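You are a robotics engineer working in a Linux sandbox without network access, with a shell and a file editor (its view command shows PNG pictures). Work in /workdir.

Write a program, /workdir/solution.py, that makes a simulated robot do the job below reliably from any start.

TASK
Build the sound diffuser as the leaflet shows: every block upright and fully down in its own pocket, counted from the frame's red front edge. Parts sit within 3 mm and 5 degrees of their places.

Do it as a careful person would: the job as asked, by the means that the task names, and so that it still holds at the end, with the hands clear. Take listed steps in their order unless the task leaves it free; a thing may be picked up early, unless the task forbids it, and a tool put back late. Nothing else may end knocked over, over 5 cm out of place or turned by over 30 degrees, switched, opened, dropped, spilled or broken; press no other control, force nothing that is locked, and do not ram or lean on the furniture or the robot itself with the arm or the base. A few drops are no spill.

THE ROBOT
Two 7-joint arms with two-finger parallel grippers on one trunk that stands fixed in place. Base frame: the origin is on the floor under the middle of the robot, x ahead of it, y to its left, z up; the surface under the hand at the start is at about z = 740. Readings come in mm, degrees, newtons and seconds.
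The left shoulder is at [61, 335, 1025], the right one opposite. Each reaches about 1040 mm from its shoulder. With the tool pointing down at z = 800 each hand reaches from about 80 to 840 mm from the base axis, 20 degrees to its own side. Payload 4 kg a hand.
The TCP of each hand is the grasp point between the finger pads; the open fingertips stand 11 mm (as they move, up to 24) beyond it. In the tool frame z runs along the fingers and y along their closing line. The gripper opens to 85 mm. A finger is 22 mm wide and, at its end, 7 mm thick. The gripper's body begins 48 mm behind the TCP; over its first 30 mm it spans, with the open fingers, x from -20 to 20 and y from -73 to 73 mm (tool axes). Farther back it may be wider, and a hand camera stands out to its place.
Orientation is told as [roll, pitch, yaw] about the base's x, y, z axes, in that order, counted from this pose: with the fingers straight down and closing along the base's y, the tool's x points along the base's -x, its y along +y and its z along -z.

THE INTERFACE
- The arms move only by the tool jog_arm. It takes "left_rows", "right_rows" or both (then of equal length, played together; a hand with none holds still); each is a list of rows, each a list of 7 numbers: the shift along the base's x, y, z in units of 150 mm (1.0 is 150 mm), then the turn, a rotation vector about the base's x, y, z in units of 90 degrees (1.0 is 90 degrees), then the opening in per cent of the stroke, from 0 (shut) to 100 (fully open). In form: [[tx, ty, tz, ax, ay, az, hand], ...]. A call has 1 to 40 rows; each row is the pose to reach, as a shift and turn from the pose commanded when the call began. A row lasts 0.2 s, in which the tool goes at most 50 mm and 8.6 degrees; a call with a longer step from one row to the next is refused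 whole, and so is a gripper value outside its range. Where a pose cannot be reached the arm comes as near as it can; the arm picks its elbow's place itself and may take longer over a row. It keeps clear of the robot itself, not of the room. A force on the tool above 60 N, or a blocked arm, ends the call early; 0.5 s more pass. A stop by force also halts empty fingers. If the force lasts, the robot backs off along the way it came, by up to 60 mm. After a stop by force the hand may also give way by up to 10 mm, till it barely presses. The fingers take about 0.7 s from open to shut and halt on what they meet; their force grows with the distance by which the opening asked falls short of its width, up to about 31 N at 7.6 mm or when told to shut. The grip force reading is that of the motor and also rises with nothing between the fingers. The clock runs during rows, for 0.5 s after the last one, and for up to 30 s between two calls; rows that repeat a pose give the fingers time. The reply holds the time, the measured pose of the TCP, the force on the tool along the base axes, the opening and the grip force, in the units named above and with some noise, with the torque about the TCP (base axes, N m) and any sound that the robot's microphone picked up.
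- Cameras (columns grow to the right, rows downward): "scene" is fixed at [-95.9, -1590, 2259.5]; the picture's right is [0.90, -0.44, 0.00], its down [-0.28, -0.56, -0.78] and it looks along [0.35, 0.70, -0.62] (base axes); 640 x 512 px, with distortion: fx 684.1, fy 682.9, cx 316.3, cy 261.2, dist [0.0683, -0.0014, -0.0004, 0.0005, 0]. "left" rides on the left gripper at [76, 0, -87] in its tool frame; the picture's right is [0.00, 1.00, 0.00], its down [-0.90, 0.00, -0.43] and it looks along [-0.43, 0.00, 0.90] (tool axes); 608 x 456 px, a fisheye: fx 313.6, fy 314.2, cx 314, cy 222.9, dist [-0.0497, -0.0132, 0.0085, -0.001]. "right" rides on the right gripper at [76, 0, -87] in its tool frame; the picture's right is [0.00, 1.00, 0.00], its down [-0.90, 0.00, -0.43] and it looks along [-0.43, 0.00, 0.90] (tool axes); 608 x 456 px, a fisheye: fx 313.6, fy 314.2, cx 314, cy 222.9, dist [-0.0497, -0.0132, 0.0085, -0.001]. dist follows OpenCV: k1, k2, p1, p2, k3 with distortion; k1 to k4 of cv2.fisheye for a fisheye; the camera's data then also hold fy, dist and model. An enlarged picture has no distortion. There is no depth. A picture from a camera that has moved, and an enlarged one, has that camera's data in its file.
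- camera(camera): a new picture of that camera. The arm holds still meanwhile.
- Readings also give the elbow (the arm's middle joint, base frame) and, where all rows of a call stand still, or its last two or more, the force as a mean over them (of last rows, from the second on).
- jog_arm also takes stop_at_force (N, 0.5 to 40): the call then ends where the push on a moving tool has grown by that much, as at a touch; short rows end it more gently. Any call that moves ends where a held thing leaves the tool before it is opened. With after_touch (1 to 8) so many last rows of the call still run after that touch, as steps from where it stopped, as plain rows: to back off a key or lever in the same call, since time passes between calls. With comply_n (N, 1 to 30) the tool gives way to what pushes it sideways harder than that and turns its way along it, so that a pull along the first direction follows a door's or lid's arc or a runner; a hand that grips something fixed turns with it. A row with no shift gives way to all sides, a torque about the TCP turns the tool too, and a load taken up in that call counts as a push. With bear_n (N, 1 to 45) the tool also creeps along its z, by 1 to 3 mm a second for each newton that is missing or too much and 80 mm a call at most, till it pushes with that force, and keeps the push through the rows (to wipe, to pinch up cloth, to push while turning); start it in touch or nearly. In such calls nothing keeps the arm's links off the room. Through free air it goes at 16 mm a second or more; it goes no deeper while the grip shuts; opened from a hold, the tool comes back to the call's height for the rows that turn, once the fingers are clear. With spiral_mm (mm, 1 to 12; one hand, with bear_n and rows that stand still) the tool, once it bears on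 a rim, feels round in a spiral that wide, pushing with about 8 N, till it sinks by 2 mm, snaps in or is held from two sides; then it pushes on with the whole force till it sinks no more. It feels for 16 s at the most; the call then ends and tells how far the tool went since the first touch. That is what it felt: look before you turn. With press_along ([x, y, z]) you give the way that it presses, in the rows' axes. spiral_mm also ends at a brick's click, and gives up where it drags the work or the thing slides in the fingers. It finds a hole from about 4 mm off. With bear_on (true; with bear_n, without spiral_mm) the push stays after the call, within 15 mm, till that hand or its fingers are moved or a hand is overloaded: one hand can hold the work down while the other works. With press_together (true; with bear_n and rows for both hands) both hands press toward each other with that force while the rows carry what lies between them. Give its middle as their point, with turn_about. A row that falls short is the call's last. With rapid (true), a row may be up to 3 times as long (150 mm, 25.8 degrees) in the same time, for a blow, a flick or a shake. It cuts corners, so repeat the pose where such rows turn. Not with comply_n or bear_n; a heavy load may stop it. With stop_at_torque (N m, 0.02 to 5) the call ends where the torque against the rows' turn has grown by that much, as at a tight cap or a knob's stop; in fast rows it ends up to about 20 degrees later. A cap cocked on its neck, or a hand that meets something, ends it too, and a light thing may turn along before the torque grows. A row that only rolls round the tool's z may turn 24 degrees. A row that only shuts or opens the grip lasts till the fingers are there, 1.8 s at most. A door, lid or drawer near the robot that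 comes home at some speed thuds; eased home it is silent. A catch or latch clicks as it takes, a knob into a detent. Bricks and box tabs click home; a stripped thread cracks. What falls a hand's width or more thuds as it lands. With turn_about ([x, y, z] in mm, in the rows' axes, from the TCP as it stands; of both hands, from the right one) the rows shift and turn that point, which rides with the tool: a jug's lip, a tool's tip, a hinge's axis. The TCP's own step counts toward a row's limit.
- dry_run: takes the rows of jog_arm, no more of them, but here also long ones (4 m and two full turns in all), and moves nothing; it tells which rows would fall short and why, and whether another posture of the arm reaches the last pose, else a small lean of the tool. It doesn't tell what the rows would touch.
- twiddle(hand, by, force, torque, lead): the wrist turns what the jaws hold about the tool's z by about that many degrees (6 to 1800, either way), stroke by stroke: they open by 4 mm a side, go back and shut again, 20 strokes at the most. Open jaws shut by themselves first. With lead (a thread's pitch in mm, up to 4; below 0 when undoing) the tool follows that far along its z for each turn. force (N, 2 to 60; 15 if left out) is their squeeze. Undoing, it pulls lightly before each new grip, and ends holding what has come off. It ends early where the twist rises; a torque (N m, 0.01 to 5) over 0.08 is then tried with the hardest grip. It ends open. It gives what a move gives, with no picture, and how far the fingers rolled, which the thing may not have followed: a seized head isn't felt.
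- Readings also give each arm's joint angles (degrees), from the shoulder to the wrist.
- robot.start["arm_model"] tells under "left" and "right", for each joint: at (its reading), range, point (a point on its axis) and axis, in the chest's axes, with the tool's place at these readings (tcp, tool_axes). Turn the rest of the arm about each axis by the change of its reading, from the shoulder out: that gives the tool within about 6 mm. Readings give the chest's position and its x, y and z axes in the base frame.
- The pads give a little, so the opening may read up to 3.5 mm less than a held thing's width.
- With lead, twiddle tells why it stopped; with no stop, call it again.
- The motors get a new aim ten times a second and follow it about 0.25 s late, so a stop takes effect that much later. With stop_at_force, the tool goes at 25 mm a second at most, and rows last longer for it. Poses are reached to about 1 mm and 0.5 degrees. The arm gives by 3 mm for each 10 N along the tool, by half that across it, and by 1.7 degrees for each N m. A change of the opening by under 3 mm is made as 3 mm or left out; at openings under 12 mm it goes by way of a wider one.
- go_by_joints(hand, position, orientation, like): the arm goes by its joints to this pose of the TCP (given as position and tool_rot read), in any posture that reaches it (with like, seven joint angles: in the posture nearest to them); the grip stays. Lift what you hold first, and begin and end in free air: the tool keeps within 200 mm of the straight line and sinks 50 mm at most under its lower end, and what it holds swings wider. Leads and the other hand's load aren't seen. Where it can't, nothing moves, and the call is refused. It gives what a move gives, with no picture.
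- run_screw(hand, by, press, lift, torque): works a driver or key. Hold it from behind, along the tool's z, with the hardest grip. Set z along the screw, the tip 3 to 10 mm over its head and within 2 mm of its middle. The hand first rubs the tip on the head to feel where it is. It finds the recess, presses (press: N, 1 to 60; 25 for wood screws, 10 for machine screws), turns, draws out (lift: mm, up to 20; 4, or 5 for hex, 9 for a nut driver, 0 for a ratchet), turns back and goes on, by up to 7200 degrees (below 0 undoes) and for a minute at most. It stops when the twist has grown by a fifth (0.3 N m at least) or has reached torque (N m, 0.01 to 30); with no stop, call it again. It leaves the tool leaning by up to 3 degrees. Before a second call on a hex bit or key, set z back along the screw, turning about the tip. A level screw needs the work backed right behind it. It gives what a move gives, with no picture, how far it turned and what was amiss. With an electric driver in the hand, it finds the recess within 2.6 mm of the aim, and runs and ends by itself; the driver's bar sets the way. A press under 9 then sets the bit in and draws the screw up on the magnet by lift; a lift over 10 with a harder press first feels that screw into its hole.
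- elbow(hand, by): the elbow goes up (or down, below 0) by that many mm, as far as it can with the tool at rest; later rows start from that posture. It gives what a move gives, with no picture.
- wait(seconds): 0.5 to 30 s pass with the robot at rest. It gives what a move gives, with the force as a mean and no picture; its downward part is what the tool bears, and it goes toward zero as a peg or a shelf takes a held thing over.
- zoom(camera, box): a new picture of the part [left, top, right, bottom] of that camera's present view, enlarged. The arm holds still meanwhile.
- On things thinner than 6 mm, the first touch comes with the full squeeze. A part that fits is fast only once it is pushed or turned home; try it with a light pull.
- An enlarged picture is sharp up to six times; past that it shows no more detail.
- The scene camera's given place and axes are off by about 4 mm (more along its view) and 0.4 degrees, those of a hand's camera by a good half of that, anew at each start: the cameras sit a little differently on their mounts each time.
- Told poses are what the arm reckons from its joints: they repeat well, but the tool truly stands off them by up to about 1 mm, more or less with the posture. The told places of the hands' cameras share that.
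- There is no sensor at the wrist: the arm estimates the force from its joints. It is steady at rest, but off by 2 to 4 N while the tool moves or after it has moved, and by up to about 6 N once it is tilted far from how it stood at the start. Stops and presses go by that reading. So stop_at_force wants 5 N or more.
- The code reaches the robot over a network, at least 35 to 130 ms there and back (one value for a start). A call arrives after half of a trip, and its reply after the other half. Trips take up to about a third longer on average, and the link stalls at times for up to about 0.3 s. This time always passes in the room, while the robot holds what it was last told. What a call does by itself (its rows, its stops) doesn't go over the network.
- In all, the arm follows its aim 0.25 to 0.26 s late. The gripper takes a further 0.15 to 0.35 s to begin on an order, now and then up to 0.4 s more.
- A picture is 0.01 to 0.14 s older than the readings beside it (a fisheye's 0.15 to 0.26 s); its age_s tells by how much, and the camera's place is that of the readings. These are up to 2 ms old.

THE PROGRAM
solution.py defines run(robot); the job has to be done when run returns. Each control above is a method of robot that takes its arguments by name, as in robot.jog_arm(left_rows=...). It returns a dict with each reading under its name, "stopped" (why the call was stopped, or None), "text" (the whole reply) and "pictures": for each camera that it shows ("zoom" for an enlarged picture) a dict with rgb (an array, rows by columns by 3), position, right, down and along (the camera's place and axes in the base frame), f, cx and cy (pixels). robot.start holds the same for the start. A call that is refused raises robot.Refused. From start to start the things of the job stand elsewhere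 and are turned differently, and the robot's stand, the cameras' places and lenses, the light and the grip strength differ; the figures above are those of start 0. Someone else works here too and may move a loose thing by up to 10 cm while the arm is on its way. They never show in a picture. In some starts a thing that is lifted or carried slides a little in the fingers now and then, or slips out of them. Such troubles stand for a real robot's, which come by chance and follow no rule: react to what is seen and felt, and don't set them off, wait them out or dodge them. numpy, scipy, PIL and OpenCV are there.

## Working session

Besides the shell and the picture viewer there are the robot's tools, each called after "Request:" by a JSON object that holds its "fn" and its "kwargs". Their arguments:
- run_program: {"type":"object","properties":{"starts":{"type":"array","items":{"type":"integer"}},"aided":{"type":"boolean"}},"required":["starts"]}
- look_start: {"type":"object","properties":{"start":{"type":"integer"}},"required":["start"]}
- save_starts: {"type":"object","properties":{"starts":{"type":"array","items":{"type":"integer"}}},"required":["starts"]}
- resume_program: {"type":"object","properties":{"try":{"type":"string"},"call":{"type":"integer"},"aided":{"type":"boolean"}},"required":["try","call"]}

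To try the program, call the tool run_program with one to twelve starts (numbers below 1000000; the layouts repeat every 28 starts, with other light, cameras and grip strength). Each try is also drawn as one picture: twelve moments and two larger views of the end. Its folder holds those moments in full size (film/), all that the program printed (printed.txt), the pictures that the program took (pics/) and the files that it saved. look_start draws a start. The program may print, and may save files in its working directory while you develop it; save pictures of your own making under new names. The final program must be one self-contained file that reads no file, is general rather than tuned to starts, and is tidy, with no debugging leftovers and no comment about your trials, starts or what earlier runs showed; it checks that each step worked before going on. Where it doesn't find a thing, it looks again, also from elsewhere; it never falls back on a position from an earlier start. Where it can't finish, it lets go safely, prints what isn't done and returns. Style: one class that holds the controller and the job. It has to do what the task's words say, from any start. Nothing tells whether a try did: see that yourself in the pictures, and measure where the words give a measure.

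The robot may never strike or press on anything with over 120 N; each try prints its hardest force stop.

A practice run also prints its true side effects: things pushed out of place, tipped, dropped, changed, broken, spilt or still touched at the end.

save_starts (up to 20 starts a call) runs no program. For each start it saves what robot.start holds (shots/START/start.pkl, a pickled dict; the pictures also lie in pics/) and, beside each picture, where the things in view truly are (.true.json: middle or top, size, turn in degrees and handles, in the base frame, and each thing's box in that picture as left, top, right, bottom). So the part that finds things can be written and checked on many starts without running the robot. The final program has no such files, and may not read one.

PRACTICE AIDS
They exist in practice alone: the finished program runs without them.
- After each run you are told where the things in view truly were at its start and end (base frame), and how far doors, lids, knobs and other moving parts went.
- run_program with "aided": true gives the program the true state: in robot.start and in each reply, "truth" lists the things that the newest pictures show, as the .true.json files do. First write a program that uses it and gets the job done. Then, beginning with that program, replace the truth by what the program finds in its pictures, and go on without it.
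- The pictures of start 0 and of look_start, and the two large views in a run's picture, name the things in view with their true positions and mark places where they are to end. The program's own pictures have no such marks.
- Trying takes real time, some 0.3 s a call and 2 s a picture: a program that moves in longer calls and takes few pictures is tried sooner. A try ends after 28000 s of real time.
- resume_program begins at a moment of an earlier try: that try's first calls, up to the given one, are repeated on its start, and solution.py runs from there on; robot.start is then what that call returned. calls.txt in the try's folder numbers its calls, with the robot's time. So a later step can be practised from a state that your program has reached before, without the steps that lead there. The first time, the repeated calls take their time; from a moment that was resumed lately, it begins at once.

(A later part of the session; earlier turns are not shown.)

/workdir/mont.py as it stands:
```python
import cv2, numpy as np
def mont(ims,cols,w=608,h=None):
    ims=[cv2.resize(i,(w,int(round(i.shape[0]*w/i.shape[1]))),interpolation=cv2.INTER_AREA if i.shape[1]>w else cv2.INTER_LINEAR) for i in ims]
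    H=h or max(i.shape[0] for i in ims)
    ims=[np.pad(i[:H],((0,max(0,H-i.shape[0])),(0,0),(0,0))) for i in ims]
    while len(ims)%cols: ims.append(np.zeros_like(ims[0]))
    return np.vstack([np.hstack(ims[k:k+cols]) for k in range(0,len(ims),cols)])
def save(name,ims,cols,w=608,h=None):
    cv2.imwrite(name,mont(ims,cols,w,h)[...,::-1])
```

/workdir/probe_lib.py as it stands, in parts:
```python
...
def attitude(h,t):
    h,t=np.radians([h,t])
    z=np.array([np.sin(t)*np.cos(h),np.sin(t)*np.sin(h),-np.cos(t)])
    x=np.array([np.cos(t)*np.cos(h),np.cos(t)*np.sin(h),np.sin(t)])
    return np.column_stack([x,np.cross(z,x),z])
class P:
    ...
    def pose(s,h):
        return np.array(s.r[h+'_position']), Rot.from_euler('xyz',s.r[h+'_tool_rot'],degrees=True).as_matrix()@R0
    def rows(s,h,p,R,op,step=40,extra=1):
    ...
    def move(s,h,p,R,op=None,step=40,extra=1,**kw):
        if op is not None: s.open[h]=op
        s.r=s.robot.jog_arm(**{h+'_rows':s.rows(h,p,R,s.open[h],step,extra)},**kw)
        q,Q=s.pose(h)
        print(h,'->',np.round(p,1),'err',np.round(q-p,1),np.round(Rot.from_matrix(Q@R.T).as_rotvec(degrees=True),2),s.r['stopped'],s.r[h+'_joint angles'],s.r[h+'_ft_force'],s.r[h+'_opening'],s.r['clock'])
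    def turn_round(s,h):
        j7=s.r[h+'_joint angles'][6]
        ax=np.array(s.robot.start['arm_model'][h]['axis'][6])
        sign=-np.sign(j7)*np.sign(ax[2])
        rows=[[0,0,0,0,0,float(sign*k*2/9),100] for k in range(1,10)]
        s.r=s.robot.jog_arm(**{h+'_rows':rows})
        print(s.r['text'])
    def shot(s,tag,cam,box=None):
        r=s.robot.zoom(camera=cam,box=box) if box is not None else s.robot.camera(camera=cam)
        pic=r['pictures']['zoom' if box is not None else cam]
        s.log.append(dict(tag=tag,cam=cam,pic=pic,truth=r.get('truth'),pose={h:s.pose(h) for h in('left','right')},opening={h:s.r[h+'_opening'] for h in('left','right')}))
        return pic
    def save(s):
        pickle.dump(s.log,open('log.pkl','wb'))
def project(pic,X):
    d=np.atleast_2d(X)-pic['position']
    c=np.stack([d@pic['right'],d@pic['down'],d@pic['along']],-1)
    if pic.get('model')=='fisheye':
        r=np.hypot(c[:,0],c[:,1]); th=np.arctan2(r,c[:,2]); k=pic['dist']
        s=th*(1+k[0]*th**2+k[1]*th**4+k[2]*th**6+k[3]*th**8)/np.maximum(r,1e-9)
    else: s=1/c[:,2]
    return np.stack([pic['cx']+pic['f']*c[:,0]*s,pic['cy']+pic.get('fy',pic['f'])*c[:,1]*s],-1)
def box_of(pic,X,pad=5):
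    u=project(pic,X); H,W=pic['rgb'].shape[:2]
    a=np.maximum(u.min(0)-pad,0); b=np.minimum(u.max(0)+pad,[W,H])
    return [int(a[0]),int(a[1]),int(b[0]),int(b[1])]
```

View /workdir/tmp/a.png

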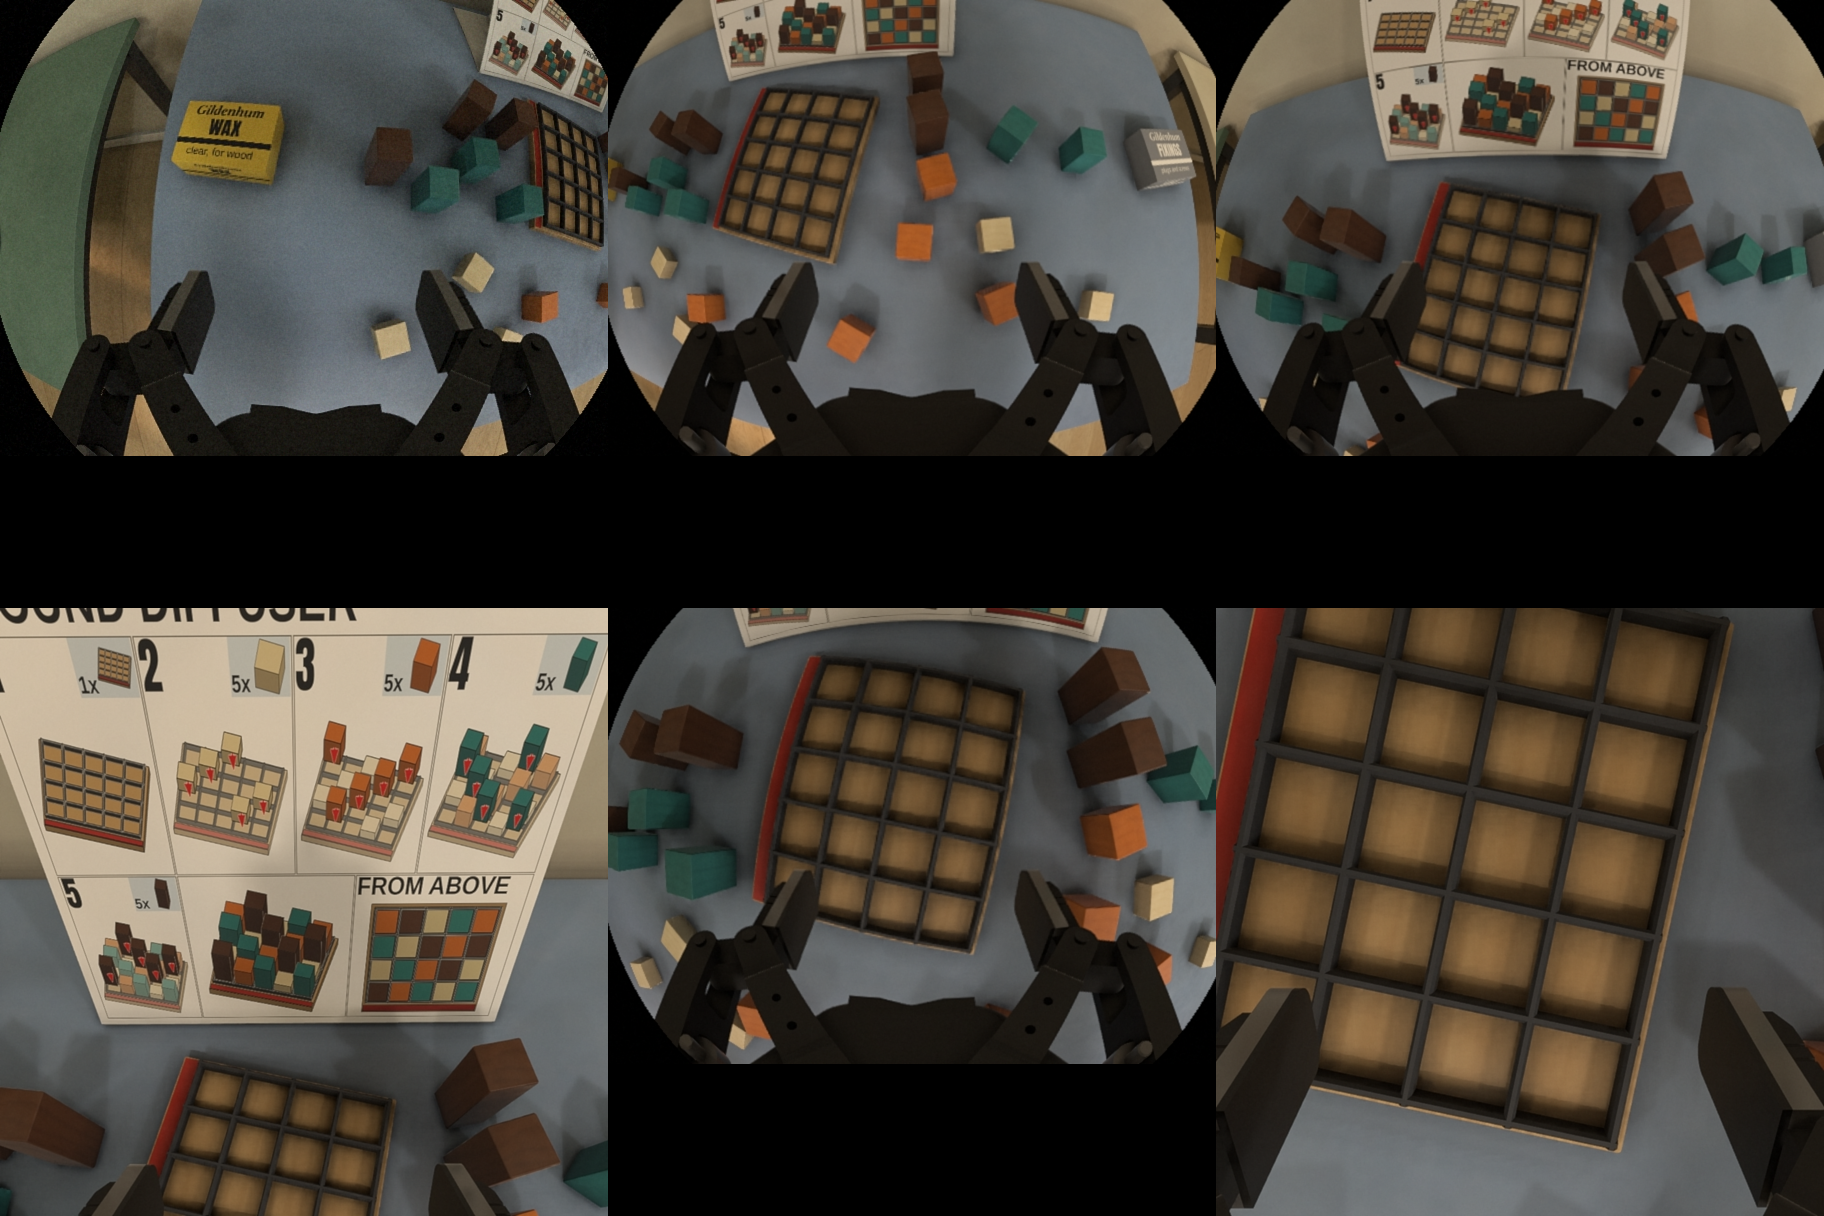

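View /workdir/tmp/b.png

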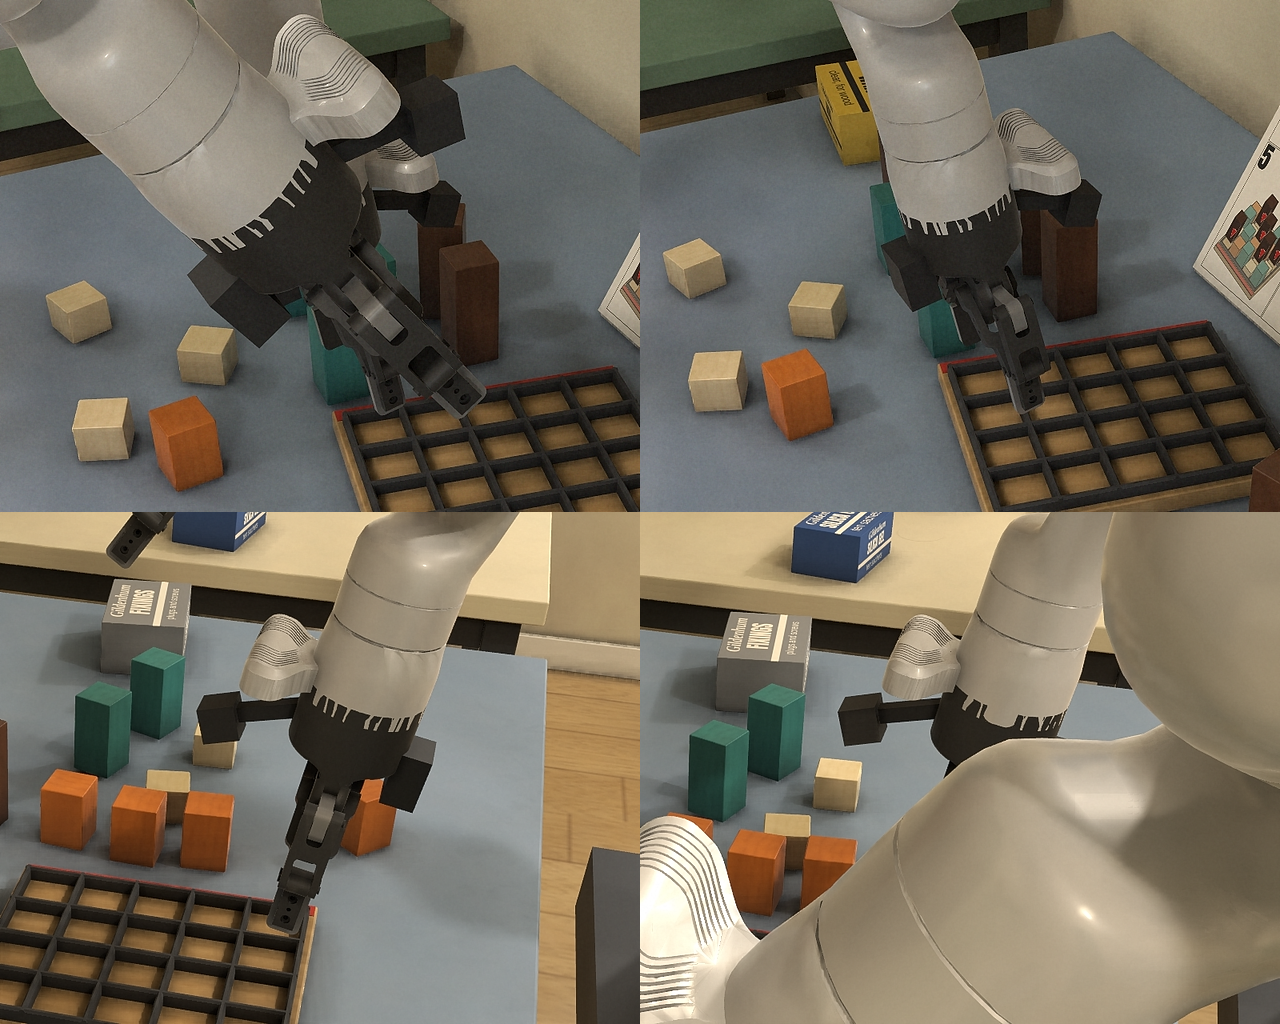

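```bash
cd /workdir; cat > tmp/ov.py <<'EOF'
import sys; sys.path.insert(0,'.')
import pickle,mont,cv2,numpy as np
from probe_lib import project
L=pickle.load(open('runs/003_start1/log.pkl','rb'))
L3=pickle.load(open('runs/003_start3/log.pkl','rb'))
out=[]
for l,h in((L3[13],'left'),(L[24],'right')):
    p,R=l['pose'][h]; pic=l['pic']
    # warp to the tool's xz plane
    xs,zs=np.meshgrid(np.arange(-120,130,1/3),np.arange(-240,40,1/3))
    X=p+xs.reshape(-1,1)*R[:,0]+zs.reshape(-1,1)*R[:,2]
    u=project(pic,X).reshape(*xs.shape,2).astype(np.float32)
    im=cv2.remap(pic['rgb'],u[...,0],u[...,1],cv2.INTER_CUBIC)
    im=(255*(im/255.)**0.6).astype(np.uint8)
    for x in range(-120,130,20): cv2.line(im,((x+120)*3,0),((x+120)*3,840),(255,255,0) if x==0 else (0,160,255),1); cv2.putText(im,str(x),((x+120)*3,12),0,.4,(255,0,0))
    for z in range(-240,40,20): cv2.line(im,(0,(z+240)*3),(750,(z+240)*3),(255,255,0) if z==0 else (0,160,255),1); cv2.putText(im,str(z),(0,(z+240)*3),0,.4,(255,0,0))
    out.append(im); v=R.T@(p-pic['position']); print(v/np.linalg.norm(v))
mont.save('tmp/a.png',out,2,750)
EOF
python3 tmp/ov.py
```

```text
[-0.02244898  0.8439065   0.5360204 ]
[ 0.21049246 -0.74077536  0.63792225]
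```

View /workdir/tmp/a.png

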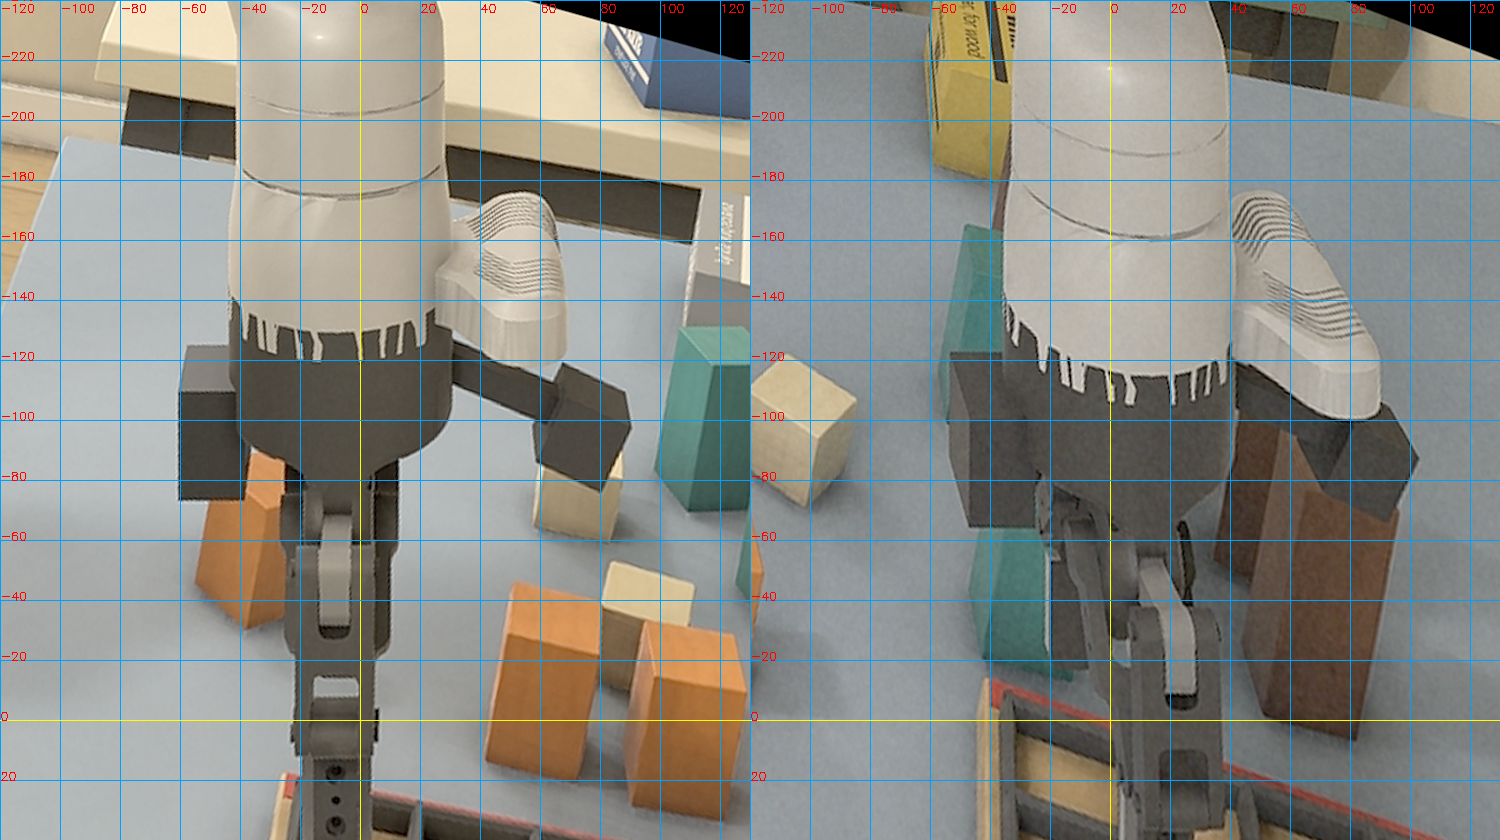

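```bash
cd /workdir; cat probe_lib.py > solution.py; cat >> solution.py <<'EOF'
def run(robot):
    s=P(robot)
    fr=[t for t in robot.start['truth'] if 'frame' in t['name']][0]
    c=np.array(fr['centre']); F=Rot.from_euler('z',fr['yaw'],degrees=True).as_matrix()
    for h,sg in(('left',1),('right',-1)):
        s.move(h,[450,sg*400,1030],s.pose(h)[1])
    h='left'
    s.turn_round(h)
    s.move(h,[c[0]-60,c[1],1000],attitude(0,25))
    for hd,t,z,dx,dy in((0,25,900,-60,0),(-90,25,900,0,50),(70,25,900,-30,-50),(-150,15,900,20,0),(0,40,810,-70,90),(0,0,810,-140,60),(0,-10,830,-70,60)):
        s.move(h,[c[0]+dx,c[1]+dy,z],attitude(hd,t)) if hd!=-150 else (s.move(h,[c[0]+dx,c[1]+dy,z],attitude(-40,t)),s.move(h,[c[0]+dx,c[1]+dy,z],attitude(hd,t)))
        pic=s.shot('frame',h)
        if z==900: s.shot('framez',h,box_of(pic,[c+F@np.array([x,y,0]) for x in(-123,123) for y in(-107,107)],0))
        else:
            s.shot('corner',h,box_of(pic,[c+F@np.array([x,y,0]) for x in(-128,-60) for y in(-112,-40)],0))
            s.shot('corner',h,box_of(pic,[c+F@np.array([x,y,0]) for x in(-128,-60) for y in(112,40)],0))
        if hd==-150: s.move(h,[c[0]+dx,c[1]+dy,z],attitude(-40,t))
    s.save()
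EOF
```

```text
(no output)
```

Request:
{"fn": "run_program", "kwargs": {"starts": [2], "aided": true}}

```text
start 2: the program crashed; ended at 39 s after 26 calls; force stops 0; side effects: none; picture: runs/004_start2/film.png
truly, at the start (base frame, mm): diffuser frame middle [537.0, 33.0, 755.0], turned -94.0 degrees; cream diffuser block middle [415.0, 209.0, 757.0], turned -76.0 degrees; cream diffuser block middle [432.0, -389.0, 757.0], turned 135.0 degrees; cream diffuser block middle [585.0, 479.0, 757.0], turned -105.0 degrees; cream diffuser block middle [498.0, -251.0, 757.0], turned -83.0 degrees; orange diffuser block middle [403.0, -230.0, 768.0], turned -124.0 degrees; orange diffuser block middle [498.0, -155.0, 768.0], turned -94.0 degrees; cream diffuser block middle [500.0, 338.0, 757.0], turned -104.0 degrees; orange diffuser block middle [480.0, 204.0, 768.0], turned -4.0 degrees; orange diffuser block middle [589.0, -150.0, 768.0], turned -79.0 degrees; teal diffuser block middle [627.0, 330.0, 779.0], turned 175.0 degrees; teal diffuser block middle [594.0, 224.0, 779.0], turned -92.0 degrees; orange diffuser block middle [568.0, -231.0, 768.0], turned -103.0 degrees; teal diffuser block middle [608.0, 396.0, 779.0], turned -92.0 degrees; teal diffuser block middle [693.0, -367.0, 779.0], turned -88.0 degrees; teal diffuser block middle [596.0, -293.0, 779.0], turned -88.0 degrees
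truly, at the end (base frame, mm): diffuser frame middle [537.0, 33.0, 755.0], turned -94.0 degrees; cream diffuser block middle [415.0, 209.0, 757.0], turned -76.0 degrees; cream diffuser block middle [432.0, -389.0, 757.0], turned 135.0 degrees; cream diffuser block middle [585.0, 479.0, 757.0], turned -105.0 degrees; cream diffuser block middle [498.0, -251.0, 757.0], turned -83.0 degrees; orange diffuser block middle [403.0, -230.0, 768.0], turned -124.0 degrees; orange diffuser block middle [498.0, -155.0, 768.0], turned -94.0 degrees; cream diffuser block middle [500.0, 338.0, 757.0], turned -104.0 degrees; orange diffuser block middle [480.0, 204.0, 768.0], turned -4.0 degrees; orange diffuser block middle [589.0, -150.0, 768.0], turned -79.0 degrees; teal diffuser block middle [627.0, 330.0, 779.0], turned 175.0 degrees; teal diffuser block middle [594.0, 224.0, 779.0], turned -92.0 degrees; orange diffuser block middle [568.0, -231.0, 768.0], turned -103.0 degrees; teal diffuser block middle [608.0, 396.0, 779.0], turned -92.0 degrees; teal diffuser block middle [693.0, -367.0, 779.0], turned -88.0 degrees; teal diffuser block middle [596.0, -293.0, 779.0], turned -88.0 degrees
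[-0.23, -0.04, 0.11]
right_opening: 85.3
right_grip_force: 0.1
right_joint angles: [-56.3, 27.0, -68.7, 92.9, 25.6, 77.8, 164.1]
right_elbow: [155.1, -490.0, 1401.8]
left joints allow a turn about the tool's z of: [160.0, -250.0]
chest position: [0.0, 0.0, 1024.8]
chest axes: [[1.0, 0.0, 0.0], [0.0, 1.0, 0.0], [0.0, 0.0, 1.0]]
left -> [ 477.   33. 1000.] err [ 0.  -0.3 -0.9] [ 0.27 -0.   -0.07] None [95.1, 34.8, 77.9, 100.3, -30.1, 50.1, -11.4] [-0.6, -1.0, 0.1] 85.3 11.0
left -> [477.  33. 900.] err [0.6 1.  0.1] [-0.09 -0.1  -0.04] None [88.2, 40.1, 66.0, 109.7, -40.8, 34.6, -4.8] [0.4, -1.7, -1.4] 85.3 12.4
left -> [537.  83. 900.] err [0.  0.  0.1] [ 0.1  -0.27 -0.07] None [17.6, 34.7, 6.2, 92.7, -35.9, 52.7, 99.7] [-0.8, -1.9, -1.7] 85.3 15.8
left -> [507. -17. 900.] err [-0.3  0.1 -0.2] [ 0.07 -0.41  0.13] None [76.4, 66.2, 76.0, 62.4, -37.4, 88.0, -87.9] [-0.7, -0.1, -0.9] 85.3 21.2
left -> [557.  33. 900.] err [ 0.6 -0.7  0.8] [ 0.28  0.03 -0.15] None [52.7, 38.2, 38.5, 89.6, -36.4, 49.2, 38.6] [-0.4, -3.0, -0.3] 85.3 25.2
left -> [557.  33. 900.] err [-0.1  0.6 -0.6] [ 0.28  0.28 -0.  ] None [28.2, 50.3, 9.0, 57.6, -18.7, 82.8, 132.2] [-0.1, -0.1, -1.8] 85.3 29.0
left -> [557.  33. 900.] err [0.1 0.1 0.8] [ 0.13  0.15 -0.1 ] None [51.9, 37.9, 37.2, 89.7, -35.5, 48.8, 38.0] [-0.1, -2.6, -1.4] 85.3 33.0
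left -> [467. 123. 810.] err [-1.2 -0.4 -0.5] [0.15 0.   0.33] None [45.3, 37.5, 0.3, 135.6, -52.2, -35.4, 8.5] [0.6, -3.2, -1.0] 85.3 35.4
left -> [397.  93. 810.] err [ 0.2  0.1 -0.1] [ 0.2 -0.3 -0.3] None [70.7, 43.1, 54.1, 113.0, -46.8, 48.8, 9.7] [1.8, -0.2, -0.7] 85.3 38.4
Traceback (most recent call last):
  File "solution.py", line 67, in run
    s.shot('corner',h,box_of(pic,[c+F@np.array([x,y,0]) for x in(-128,-60) for y in(112,40)],0))
    ~~~~~~^^^^^^^^^^^^^^^^^^^^^^^^^^^^^^^^^^^^^^^^^^^^^^^^^^^^^^^^^^^^^^^^^^^^^^^^^^^^^^^^^^^^^^
  File "solution.py", line 34, in shot
    r=s.robot.zoom(camera=cam,box=box) if box is not None else s.robot.camera(camera=cam)
      ~~~~~~~~~~~~^^^^^^^^^^^^^^^^^^^^
Refused: -86 is not a number from 0 to 456
```

```bash
cd /workdir; ls runs/004_start2/pics | grep png | tr '\n' ' '; python3 -c "
import mont,cv2,glob,numpy as np
f=sorted(glob.glob('runs/004_start2/pics/*zoom.png'))
ims=[(255*(cv2.imread(x)[...,::-1]/255.)**0.6).astype(np.uint8) for x in f]
mont.save('tmp/a.png',[ims[0],ims[4],ims[5],ims[6]],2,760)
"
```

```text
000_left.png 000_right.png 000_scene.png 007_left.png 008_zoom.png 011_left.png 012_zoom.png 015_left.png 016_zoom.png 020_left.png 021_zoom.png 025_left.png 026_zoom.png 027_zoom.png 029_left.png 030_zoom.png 
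```

View /workdir/tmp/a.png

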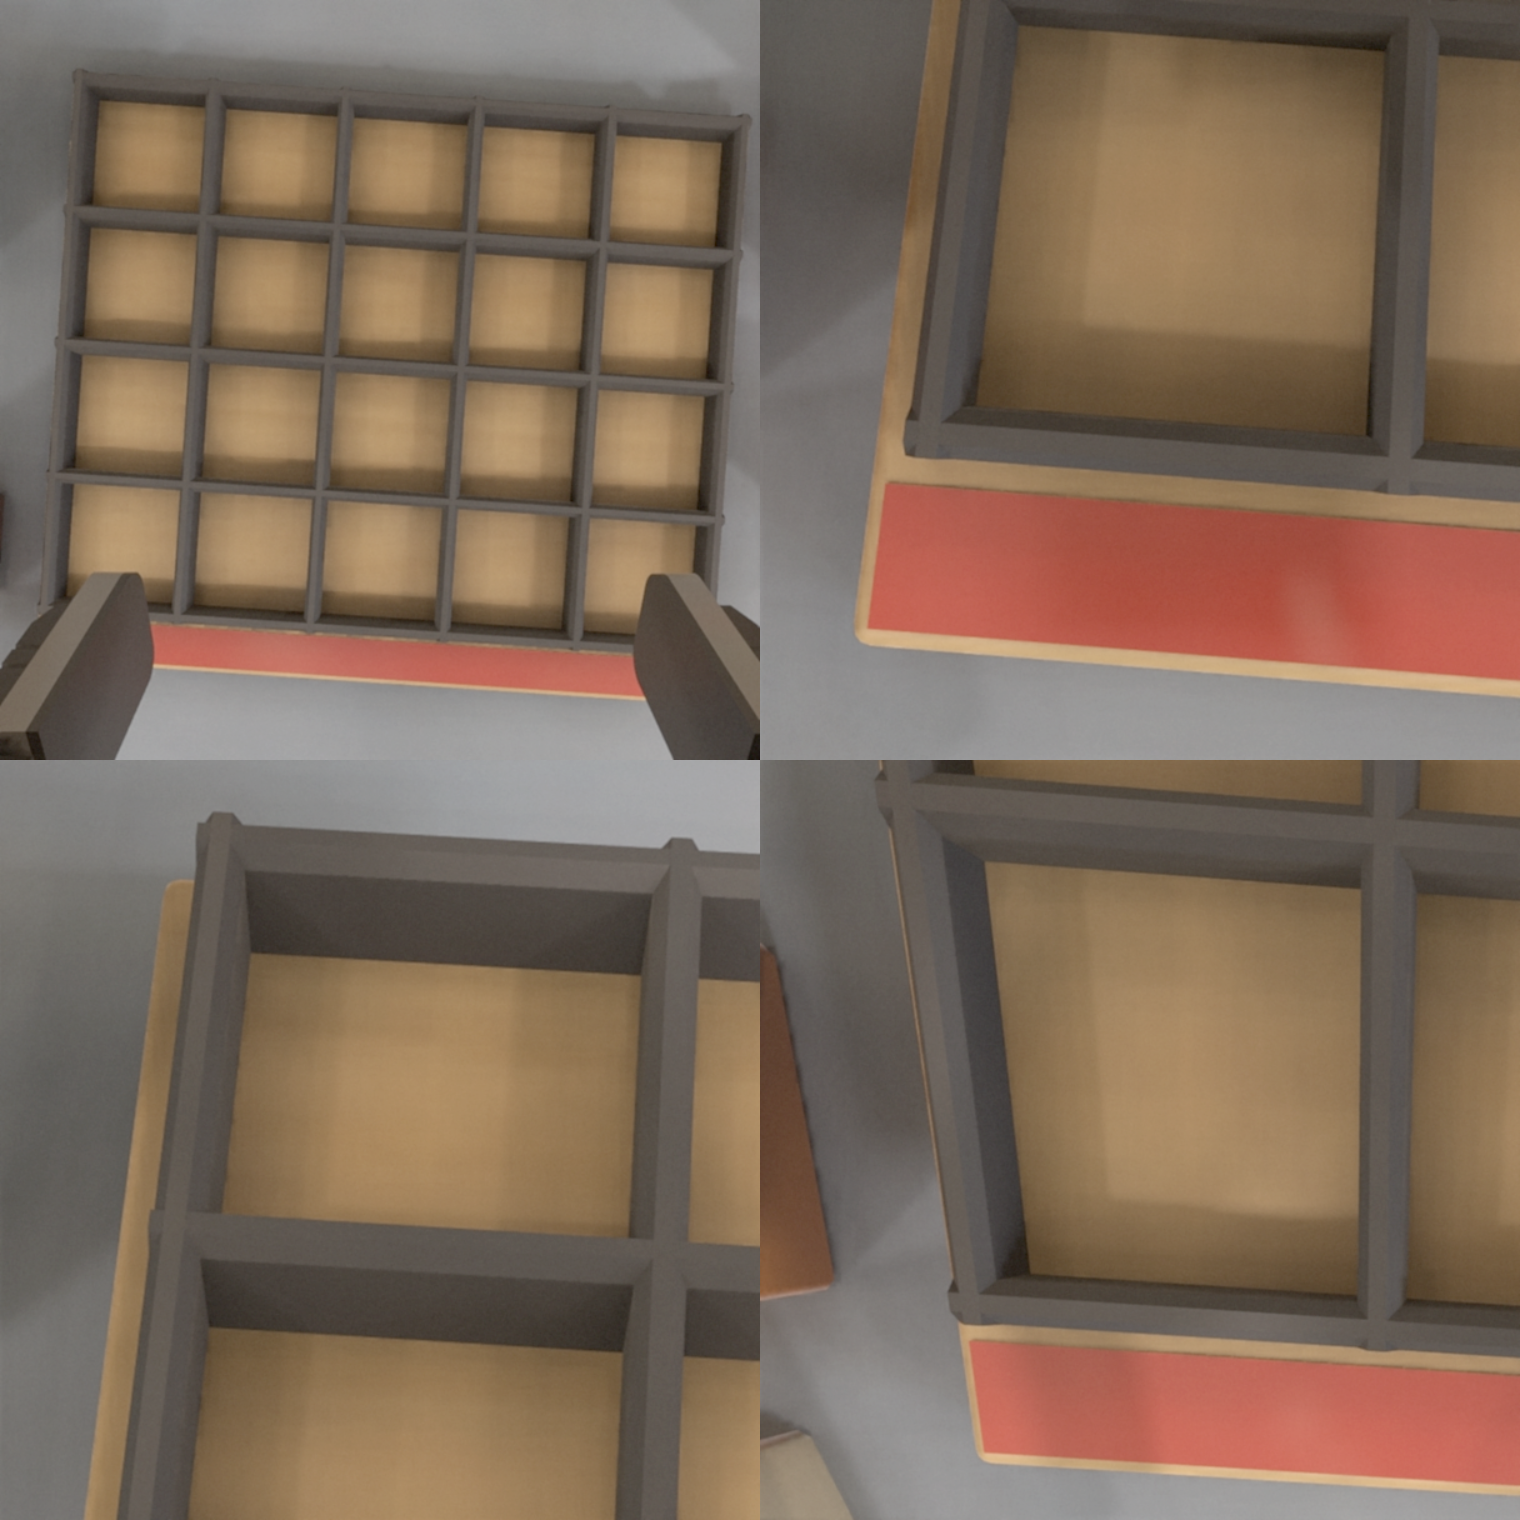

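```bash
cd /workdir; cat > tmp/geo.py <<'EOF'
import sys; sys.path.insert(0,'.')
import pickle,mont,cv2,numpy as np,glob,json
from probe_lib import project
from scipy.spatial.transform import Rotation as Rot
from scipy.optimize import least_squares
from scipy.ndimage import map_coordinates, gaussian_filter1d
np.set_printoptions(suppress=True,precision=2,linewidth=200)
def load(f):
    d=json.load(open(f[:-4]+'.json')); d={k:(np.array(v) if isinstance(v,list) else v) for k,v in d.items()}; d['rgb']=cv2.imread(f)[...,::-1].astype(np.float32); return d
def corr(pic,m):
    A=np.column_stack([pic['right'],pic['down'],pic['along']]); B=A@Rot.from_rotvec(m[3:],degrees=True).as_matrix()
    return dict(pic,position=pic['position']+A@m[:3],right=B[:,0],down=B[:,1],along=B[:,2])
def pts(par,pic):
    x,y,yaw,pitch,a,zf,zs=par[6:13]
    F=Rot.from_euler('z',yaw,degrees=True).as_matrix(); o=np.array([x,y,0])
    cam=F.T@(pic['position']-o)
    X=[];N=[];K=[]
    for i in range(5):
        for j in range(4):
            c=np.array([(i-2)*pitch,(j-1.5)*pitch,0])
            for n in([1,0,0],[-1,0,0],[0,1,0],[0,-1,0]):
                n=np.array(n,float); t=np.cross([0,0,1],n)
                k=(cam-c)@n-a
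                for s in(-10,0,10):
                    X.append(c+n*a+t*s+[0,0,zf if k<0 else zs]); N.append(n); K.append(k/(cam[2]-zs))
    return np.array(X)@F.T+o,np.array(N)@F.T,np.array(K)
def fit(pics,par):
    for rng in(4,2.5,1.5,1.2):
        obs=[]
        for p in pics:
            q=corr(p,par[:6]); X,N,K=pts(par,q)
            s=np.linspace(-rng,rng,41)
            U=project(q,(X[:,None]+s[None,:,None]*N[:,None]).reshape(-1,3)).reshape(len(X),-1,2)
            f=p['rgb'][...,0]-p['rgb'][...,2]
            v=map_coordinates(f,[U[...,1]-OFF,U[...,0]-OFF],order=1,cval=np.nan)
            g=-gaussian_filter1d(v,0.25/(s[1]-s[0]),axis=1,order=1)
            ok=np.isfinite(g).all(1)&(K<0.28); g=np.nan_to_num(g)
            k=g[:,1:-1].argmax(1)+1; r=np.arange(len(X))
            d=(g[r,k-1]-g[r,k+1])/(2*(g[r,k-1]-2*g[r,k]+g[r,k+1])-1e-9)
            ok&=(v[:,0]-v[:,-1]>20)&(abs(d)<1)
            e=s[k]+d*(s[1]-s[0])
            u=project(q,X+e[:,None]*N); T=np.cross([0,0,1],N); t=project(q,X+T)-project(q,X); n=np.stack([t[:,1],-t[:,0]],1); n/=np.linalg.norm(n,axis=1)[:,None]
            sc=np.linalg.norm(t,axis=1)
            obs.append((ok,u,n/sc[:,None]))
        def res(z):
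            out=[]
            for p,(ok,u,n) in zip(pics,obs):
                q=corr(p,z[:6]); X,N,K=pts(z,q)
                out.append(((project(q,X)-u)*n).sum(1)[ok])
            return np.concatenate(out+[z[:3]/3*0.5,z[3:6]/0.3*0.5])
        r=least_squares(res,par,loss='soft_l1',f_scale=0.3); par=r.x
        print(rng,par,np.median(abs(r.fun)),len(r.fun))
    return par
for OFF in(0,0.5):
  pics=[load(f) for f in sorted(glob.glob('runs/004_start2/pics/0[0-9][0-9]_zoom.png'))]
  fit(pics,np.array([0,0,0,0,0,0,544,32.5,-94,46,20.8,756,766.]))
OFF=0
L=pickle.load(open('runs/003_start1/log.pkl','rb'))
for h in('left','right'):
  pics=[dict(l['pic'],rgb=l['pic']['rgb'].astype(np.float32)) for l in L if l['tag']=='framez' and l['cam']==h]
  fit(pics,np.array([0,0,0,0,0,0,725-7*np.sin(np.radians(167)),-142+7*np.cos(np.radians(167)),167,46,20.8,756,766.]))
EOF
python3 tmp/geo.py
```

```text
4 [ -0.67   1.98  -1.41   0.38  -0.    -0.3  542.96  33.08 -93.53  45.88  20.54 758.81 768.45] 0.09741874082746962 886
2.5 [ -0.66   1.98  -1.24   0.38  -0.01  -0.29 542.95  33.08 -93.55  45.88  20.55 758.62 768.23] 0.09558005435542169 860
1.5 [ -0.73   2.02  -1.16   0.39   0.01  -0.27 542.94  33.08 -93.56  45.89  20.56 758.51 768.13] 0.09171199743929973 819
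1.2 [ -0.72   2.03  -1.15   0.39   0.    -0.27 542.94  33.08 -93.57  45.89  20.56 758.51 768.13] 0.09270397677180625 804
4 [ -0.8    1.79  -1.74   0.4   -0.04  -0.23 542.99  33.09 -93.6   45.9   20.56 759.02 768.72] 0.09203420629825759 882
2.5 [ -0.81   1.85  -1.43   0.41  -0.04  -0.21 542.98  33.09 -93.63  45.89  20.55 758.79 768.41] 0.09290634726288585 861
1.5 [ -0.86   1.9   -1.32   0.42  -0.03  -0.19 542.97  33.09 -93.65  45.89  20.56 758.68 768.31] 0.09098074918940817 821
1.2 [ -0.85   1.89  -1.31   0.42  -0.03  -0.19 542.97  33.09 -93.65  45.89  20.56 758.67 768.28] 0.09191301564198884 803
4 [  -0.51    0.06   -1.24    0.18    0.04    0.3   722.1  -148.78  167.33   45.73   20.49  759.91  769.8 ] 0.16983659852058375 585
2.5 [  -0.66    0.01   -1.29    0.17    0.09    0.38  721.94 -148.82  167.26   45.6    20.43  760.67  770.58] 0.17015837368381329 599
1.5 [  -0.7     0.01   -1.33    0.17    0.09    0.39  721.94 -148.82  167.26   45.6    20.42  760.72  770.57] 0.16844813681294712 566
1.2 [  -0.68    0.     -1.34    0.16    0.09    0.37  721.93 -148.77  167.28   45.6    20.43  760.75  770.65] 0.1595338401011613 548
4 [   2.68    1.81   -4.26   -0.17   -0.03    0.19  722.77 -149.06  167.38   46.43   20.8   755.94  765.91] 0.06234280284487374 480
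2.5 [   2.58    1.95   -4.47   -0.13    0.      0.18  722.74 -149.08  167.39   46.39   20.78  756.31  766.25] 0.06416976622134629 621
1.5 [   2.57    1.76   -4.33   -0.17    0.01    0.18  722.79 -149.07  167.39   46.42   20.79  755.95  765.95] 0.05976897548707767 580
1.2 [   2.58    1.71   -4.2    -0.18    0.01    0.18  722.84 -149.05  167.39   46.46   20.82  755.57  765.61] 0.06149424449926924 565
```

```bash
cd /workdir; cat probe_lib.py > solution.py; cat >> solution.py <<'EOF'
def run(robot):
    s=P(robot)
    T=robot.start['truth']
    fr=[t for t in T if 'frame' in t['name']][0]
    c=np.array(fr['centre']); F=Rot.from_euler('z',fr['yaw'],degrees=True).as_matrix()
    g=c+F@[0,7,0]
    for h,sg in(('left',1),('right',-1)):
        s.move(h,[450,sg*420,1030],s.pose(h)[1])
    h='right'
    s.turn_round(h)
    s.move(h,[400,-330,900],attitude(0,0),op=47)
    s.move(h,[400,-330,775],attitude(0,0))
    s.move(h,[400,-330,750],attitude(0,0),step=2,stop_at_force=6)
    s.r=robot.wait(seconds=0.5); print('touch',s.r[h+'_position'],s.r[h+'_ft_force'],s.r[h+'_opening'])
    s.move(h,[400,-330,900],attitude(0,0))
    for k in range(4): s.move(h,[400,-330,900],attitude(0,0))
    B=[t for t in T if 'block' in t['name'] and t['centre'][1]<c[1]]
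    cells=[(0,0),(4,3),(2,0),(4,0),(0,3),(2,3),(1,1),(3,2)]
    offs=[(0,0),(0,0),(1.5,0),(0,1.5),(2.5,0),(0,2.5),(3.5,0),(0,0)]
    for n,(b,cell,off) in enumerate(zip(B,cells,offs)):
        t=[25,35,15,45,25,25,25,25][n]; H=b['size'][2]
        hd=(b['yaw']+45)%90-45; hf=(fr['yaw']+45)%90-45
        def tcp(xy,top,hd):
            R=attitude(hd,t); d=17-10*np.sin(np.radians(t))
            return np.array([xy[0],xy[1],top-d])+np.array([np.cos(np.radians(hd)),np.sin(np.radians(hd)),0])*d/2*np.tan(np.radians(t))-23*R[:,2],R
        print('== block',b['name'],b['centre'],'tilt',t,'off',off)
        p,R=tcp(b['centre'],740+H,hd)
        s.move(h,[p[0],p[1],920],R,op=70)
        s.move(h,p+[0,0,55],R)
        s.shot('pre',h); s.shot('prez',h,[204,130,424,350])
        s.move(h,p,R,step=15)
        s.move(h,p,R,op=0,extra=3)
        s.shot('grip',h,[214,190,414,390])
        s.move(h,[p[0],p[1],870+H],R)
        q=g+F@[(cell[0]-2)*46,(cell[1]-1.5)*46,0]+[*off,0]
        p,R=tcp(q,756+H,hf)
        s.move(h,[p[0],p[1],870+H],R)
        s.move(h,p+[0,0,70],R)
        s.shot('hover',h); s.shot('hoverz',h,[154,110,474,430])
        s.move(h,p+[0,0,20],R,step=15)
        s.move(h,p+[0,0,20],R)
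        s.shot('low',h); s.shot('lowz',h,[214,190,414,390])
        s.move(h,p+[0,0,-4],R,step=2,stop_at_force=8,extra=0)
        s.r=robot.wait(seconds=0.5); print('down',np.round(s.pose(h)[0]-p,1),s.r[h+'_ft_force'],s.r[h+'_ft_torque'])
        s.shot('down',h,[214,190,414,390])
        s.move(h,*s.pose(h),op=62,extra=2)
        s.move(h,[p[0],p[1],920],R)
        s.shot('after',h)
        print([ (x['centre'],x['yaw'],x['tilt']) for x in s.log[-1]['truth'] if np.hypot(*(np.array(x['centre'])-q)[:2])<20 or 'frame' in x['name']],q)
    s.save()
EOF
```

```text
(no output)
```

Request:
{"fn": "run_program", "kwargs": {"starts": [2], "aided": true}}

```text
start 2: the program ran to its end; ended at 208 s after 188 calls; force stops 0; side effects: none; picture: runs/005_start2/film.png
truly, at the start (base frame, mm): diffuser frame middle [537.0, 33.0, 755.0], turned -94.0 degrees; cream diffuser block middle [415.0, 209.0, 757.0], turned -76.0 degrees; cream diffuser block middle [432.0, -389.0, 757.0], turned 135.0 degrees; cream diffuser block middle [585.0, 479.0, 757.0], turned -105.0 degrees; cream diffuser block middle [498.0, -251.0, 757.0], turned -83.0 degrees; orange diffuser block middle [403.0, -230.0, 768.0], turned -124.0 degrees; orange diffuser block middle [498.0, -155.0, 768.0], turned -94.0 degrees; cream diffuser block middle [500.0, 338.0, 757.0], turned -104.0 degrees; orange diffuser block middle [480.0, 204.0, 768.0], turned -4.0 degrees; orange diffuser block middle [589.0, -150.0, 768.0], turned -79.0 degrees; teal diffuser block middle [627.0, 330.0, 779.0], turned 175.0 degrees; teal diffuser block middle [594.0, 224.0, 779.0], turned -92.0 degrees; orange diffuser block middle [568.0, -231.0, 768.0], turned -103.0 degrees; teal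 diffuser block middle [608.0, 396.0, 779.0], turned -92.0 degrees; teal diffuser block middle [693.0, -367.0, 779.0], turned -88.0 degrees; teal diffuser block middle [596.0, -293.0, 779.0], turned -88.0 degrees
truly, at the end (base frame, mm): diffuser frame middle [537.0, 33.0, 755.0], turned -94.0 degrees; cream diffuser block middle [415.0, 209.0, 757.0], turned -76.0 degrees; cream diffuser block middle [481.0, 129.0, 775.0], turned 177.0 degrees; cream diffuser block middle [585.0, 479.0, 757.0], turned -105.0 degrees; cream diffuser block middle [606.0, -64.0, 775.0], turned -94.0 degrees; orange diffuser block middle [475.0, 38.0, 786.0], turned -94.0 degrees; orange diffuser block middle [468.0, -54.0, 786.0], turned -94.0 degrees; cream diffuser block middle [500.0, 338.0, 757.0], turned -104.0 degrees; orange diffuser block middle [480.0, 204.0, 768.0], turned -4.0 degrees; orange diffuser block middle [618.0, 120.0, 786.0], turned -94.0 degrees; teal diffuser block middle [627.0, 330.0, 779.0], turned 175.0 degrees; teal diffuser block middle [594.0, 224.0, 779.0], turned -92.0 degrees; orange diffuser block middle [612.0, 28.0, 786.0], turned -94.0 degrees; teal diffuser block middle [608.0, 396.0, 779.0], turned -92.0 degrees; teal diffuser block middle [488.0, 82.0, 790.0], turned -92.0 degrees; teal diffuser block middle [563.0, -15.0, 797.0], turned -94.0 degrees
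. 0. 0.] None [34.4, 47.4, -30.7, 84.3, 57.5, 53.5, -94.5] [-0.9, 1.4, 0.3] 53.2 183.4
right -> [521.   80.5 920. ] err [ 0.3 -0.6  0. ] [ 0.36 -0.02  0.27] None [33.1, 42.6, -33.1, 80.7, 52.4, 59.4, -87.5] [-1.2, 0.8, 0.0] 53.2 184.6
[([537.0, 33.0, 755.0], -94.0, 0)] [527.74777299  80.00404989 755.        ]
== block teal diffuser block [596.0, -293.0, 779.0] tilt 25 off (0, 0)
right -> [ 589.3 -293.2  920. ] err [ 0.2  0.4 -0.6] [-0.   0.1 -0.2] None [-25.5, 30.2, -42.9, 107.6, 47.6, 31.7, -44.4] [-1.7, 1.0, -0.4] 59.2 187.5
right -> [ 589.3 -293.2  881.1] err [-0.5  0.4  0.3] [ 0.  -0.1  0.2] None [-20.7, 32.5, -35.8, 110.8, 54.0, 25.1, -50.8] [-1.2, 1.0, 1.6] 59.2 188.5
right -> [ 589.3 -293.2  826.1] err [ 0.4 -0.2 -0.6] [ 0.  -0.1  0.3] None [-11.6, 36.6, -22.8, 113.8, 67.1, 15.4, -64.9] [-2.0, 0.8, 0.8] 59.2 190.3
right -> [ 589.3 -293.2  826.1] err [ 0.4 -0.2  1.2] [-0.09 -0.1  -0.14] None [-11.5, 36.3, -22.8, 113.7, 66.8, 15.7, -65.1] [-0.5, 0.3, 2.7] 40.0 192.2
right -> [ 589.3 -293.2  948. ] err [-0.3  0.1 -0.8] [-0.09  0.1  -0.14] None [-28.6, 28.6, -47.3, 105.2, 43.9, 36.3, -40.6] [-1.4, 1.5, -1.5] 40.0 193.9
right -> [557.  -14.5 948. ] err [-0.1  0.1  0.3] [-0.1  -0.19  0.26] None [19.0, 36.4, -37.2, 88.0, 51.5, 55.8, -79.4] [-1.1, 0.2, -0.3] 40.0 196.3
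right -> [557.  -14.5 912.1] err [-0.1  0.  -0.3] [ 0.1   0.19 -0.26] None [20.3, 38.7, -34.6, 90.6, 53.9, 51.7, -83.4] [-0.8, 0.1, -0.8] 40.0 197.3
right -> [557.  -14.5 862.1] err [ 0.1 -0.4  0.1] [ 0.1   0.19 -0.26] None [22.6, 42.3, -30.5, 93.7, 58.5, 46.0, -89.3] [-0.5, 2.0, -0.3] 40.0 199.1
right -> [557.  -14.5 862.1] err [0.2 1.  0.6] [-0.1  -0.19  0.26] None [22.2, 42.6, -31.6, 93.9, 60.1, 46.5, -90.1] [-1.8, 1.7, -0.2] 40.0 200.1
right -> [557.  -14.5 838.1] err [0.1 0.1 6.9] [-0.19 -0.19  0.22] stopped in row 13 (right hand): the force on the tool changed by as much as was asked; the commanded pose now lies on the row's line, as far along as the tool got [23.1, 43.8, -29.9, 94.9, 61.8, 44.4, -92.3] [-1.5, 1.3, 1.2] 40.0 203.5
down [0.1 0.1 2.9] [-1.9, 1.1, 0.9] [-0.11, -0.13, 0.12]
right -> [557.1 -14.4 845. ] err [-0.1 -0.2  0.1] [ 0.2   0.29 -0.32] None [22.9, 43.9, -30.1, 94.6, 61.3, 44.6, -92.0] [-1.6, 1.0, 0.6] 53.2 206.5
right -> [557.  -14.5 920. ] err [ 0.3 -0.3 -0.2] [ 0.01  0.1  -0.1 ] None [20.3, 38.0, -34.4, 90.1, 52.8, 52.3, -82.1] [-1.8, 0.6, 1.1] 53.2 207.8
[([537.0, 33.0, 755.0], -94.0, 0), ([563.0, -15.0, 797.0], -94.0, 0)] [563.71812372 -14.98064052 755.        ]
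```

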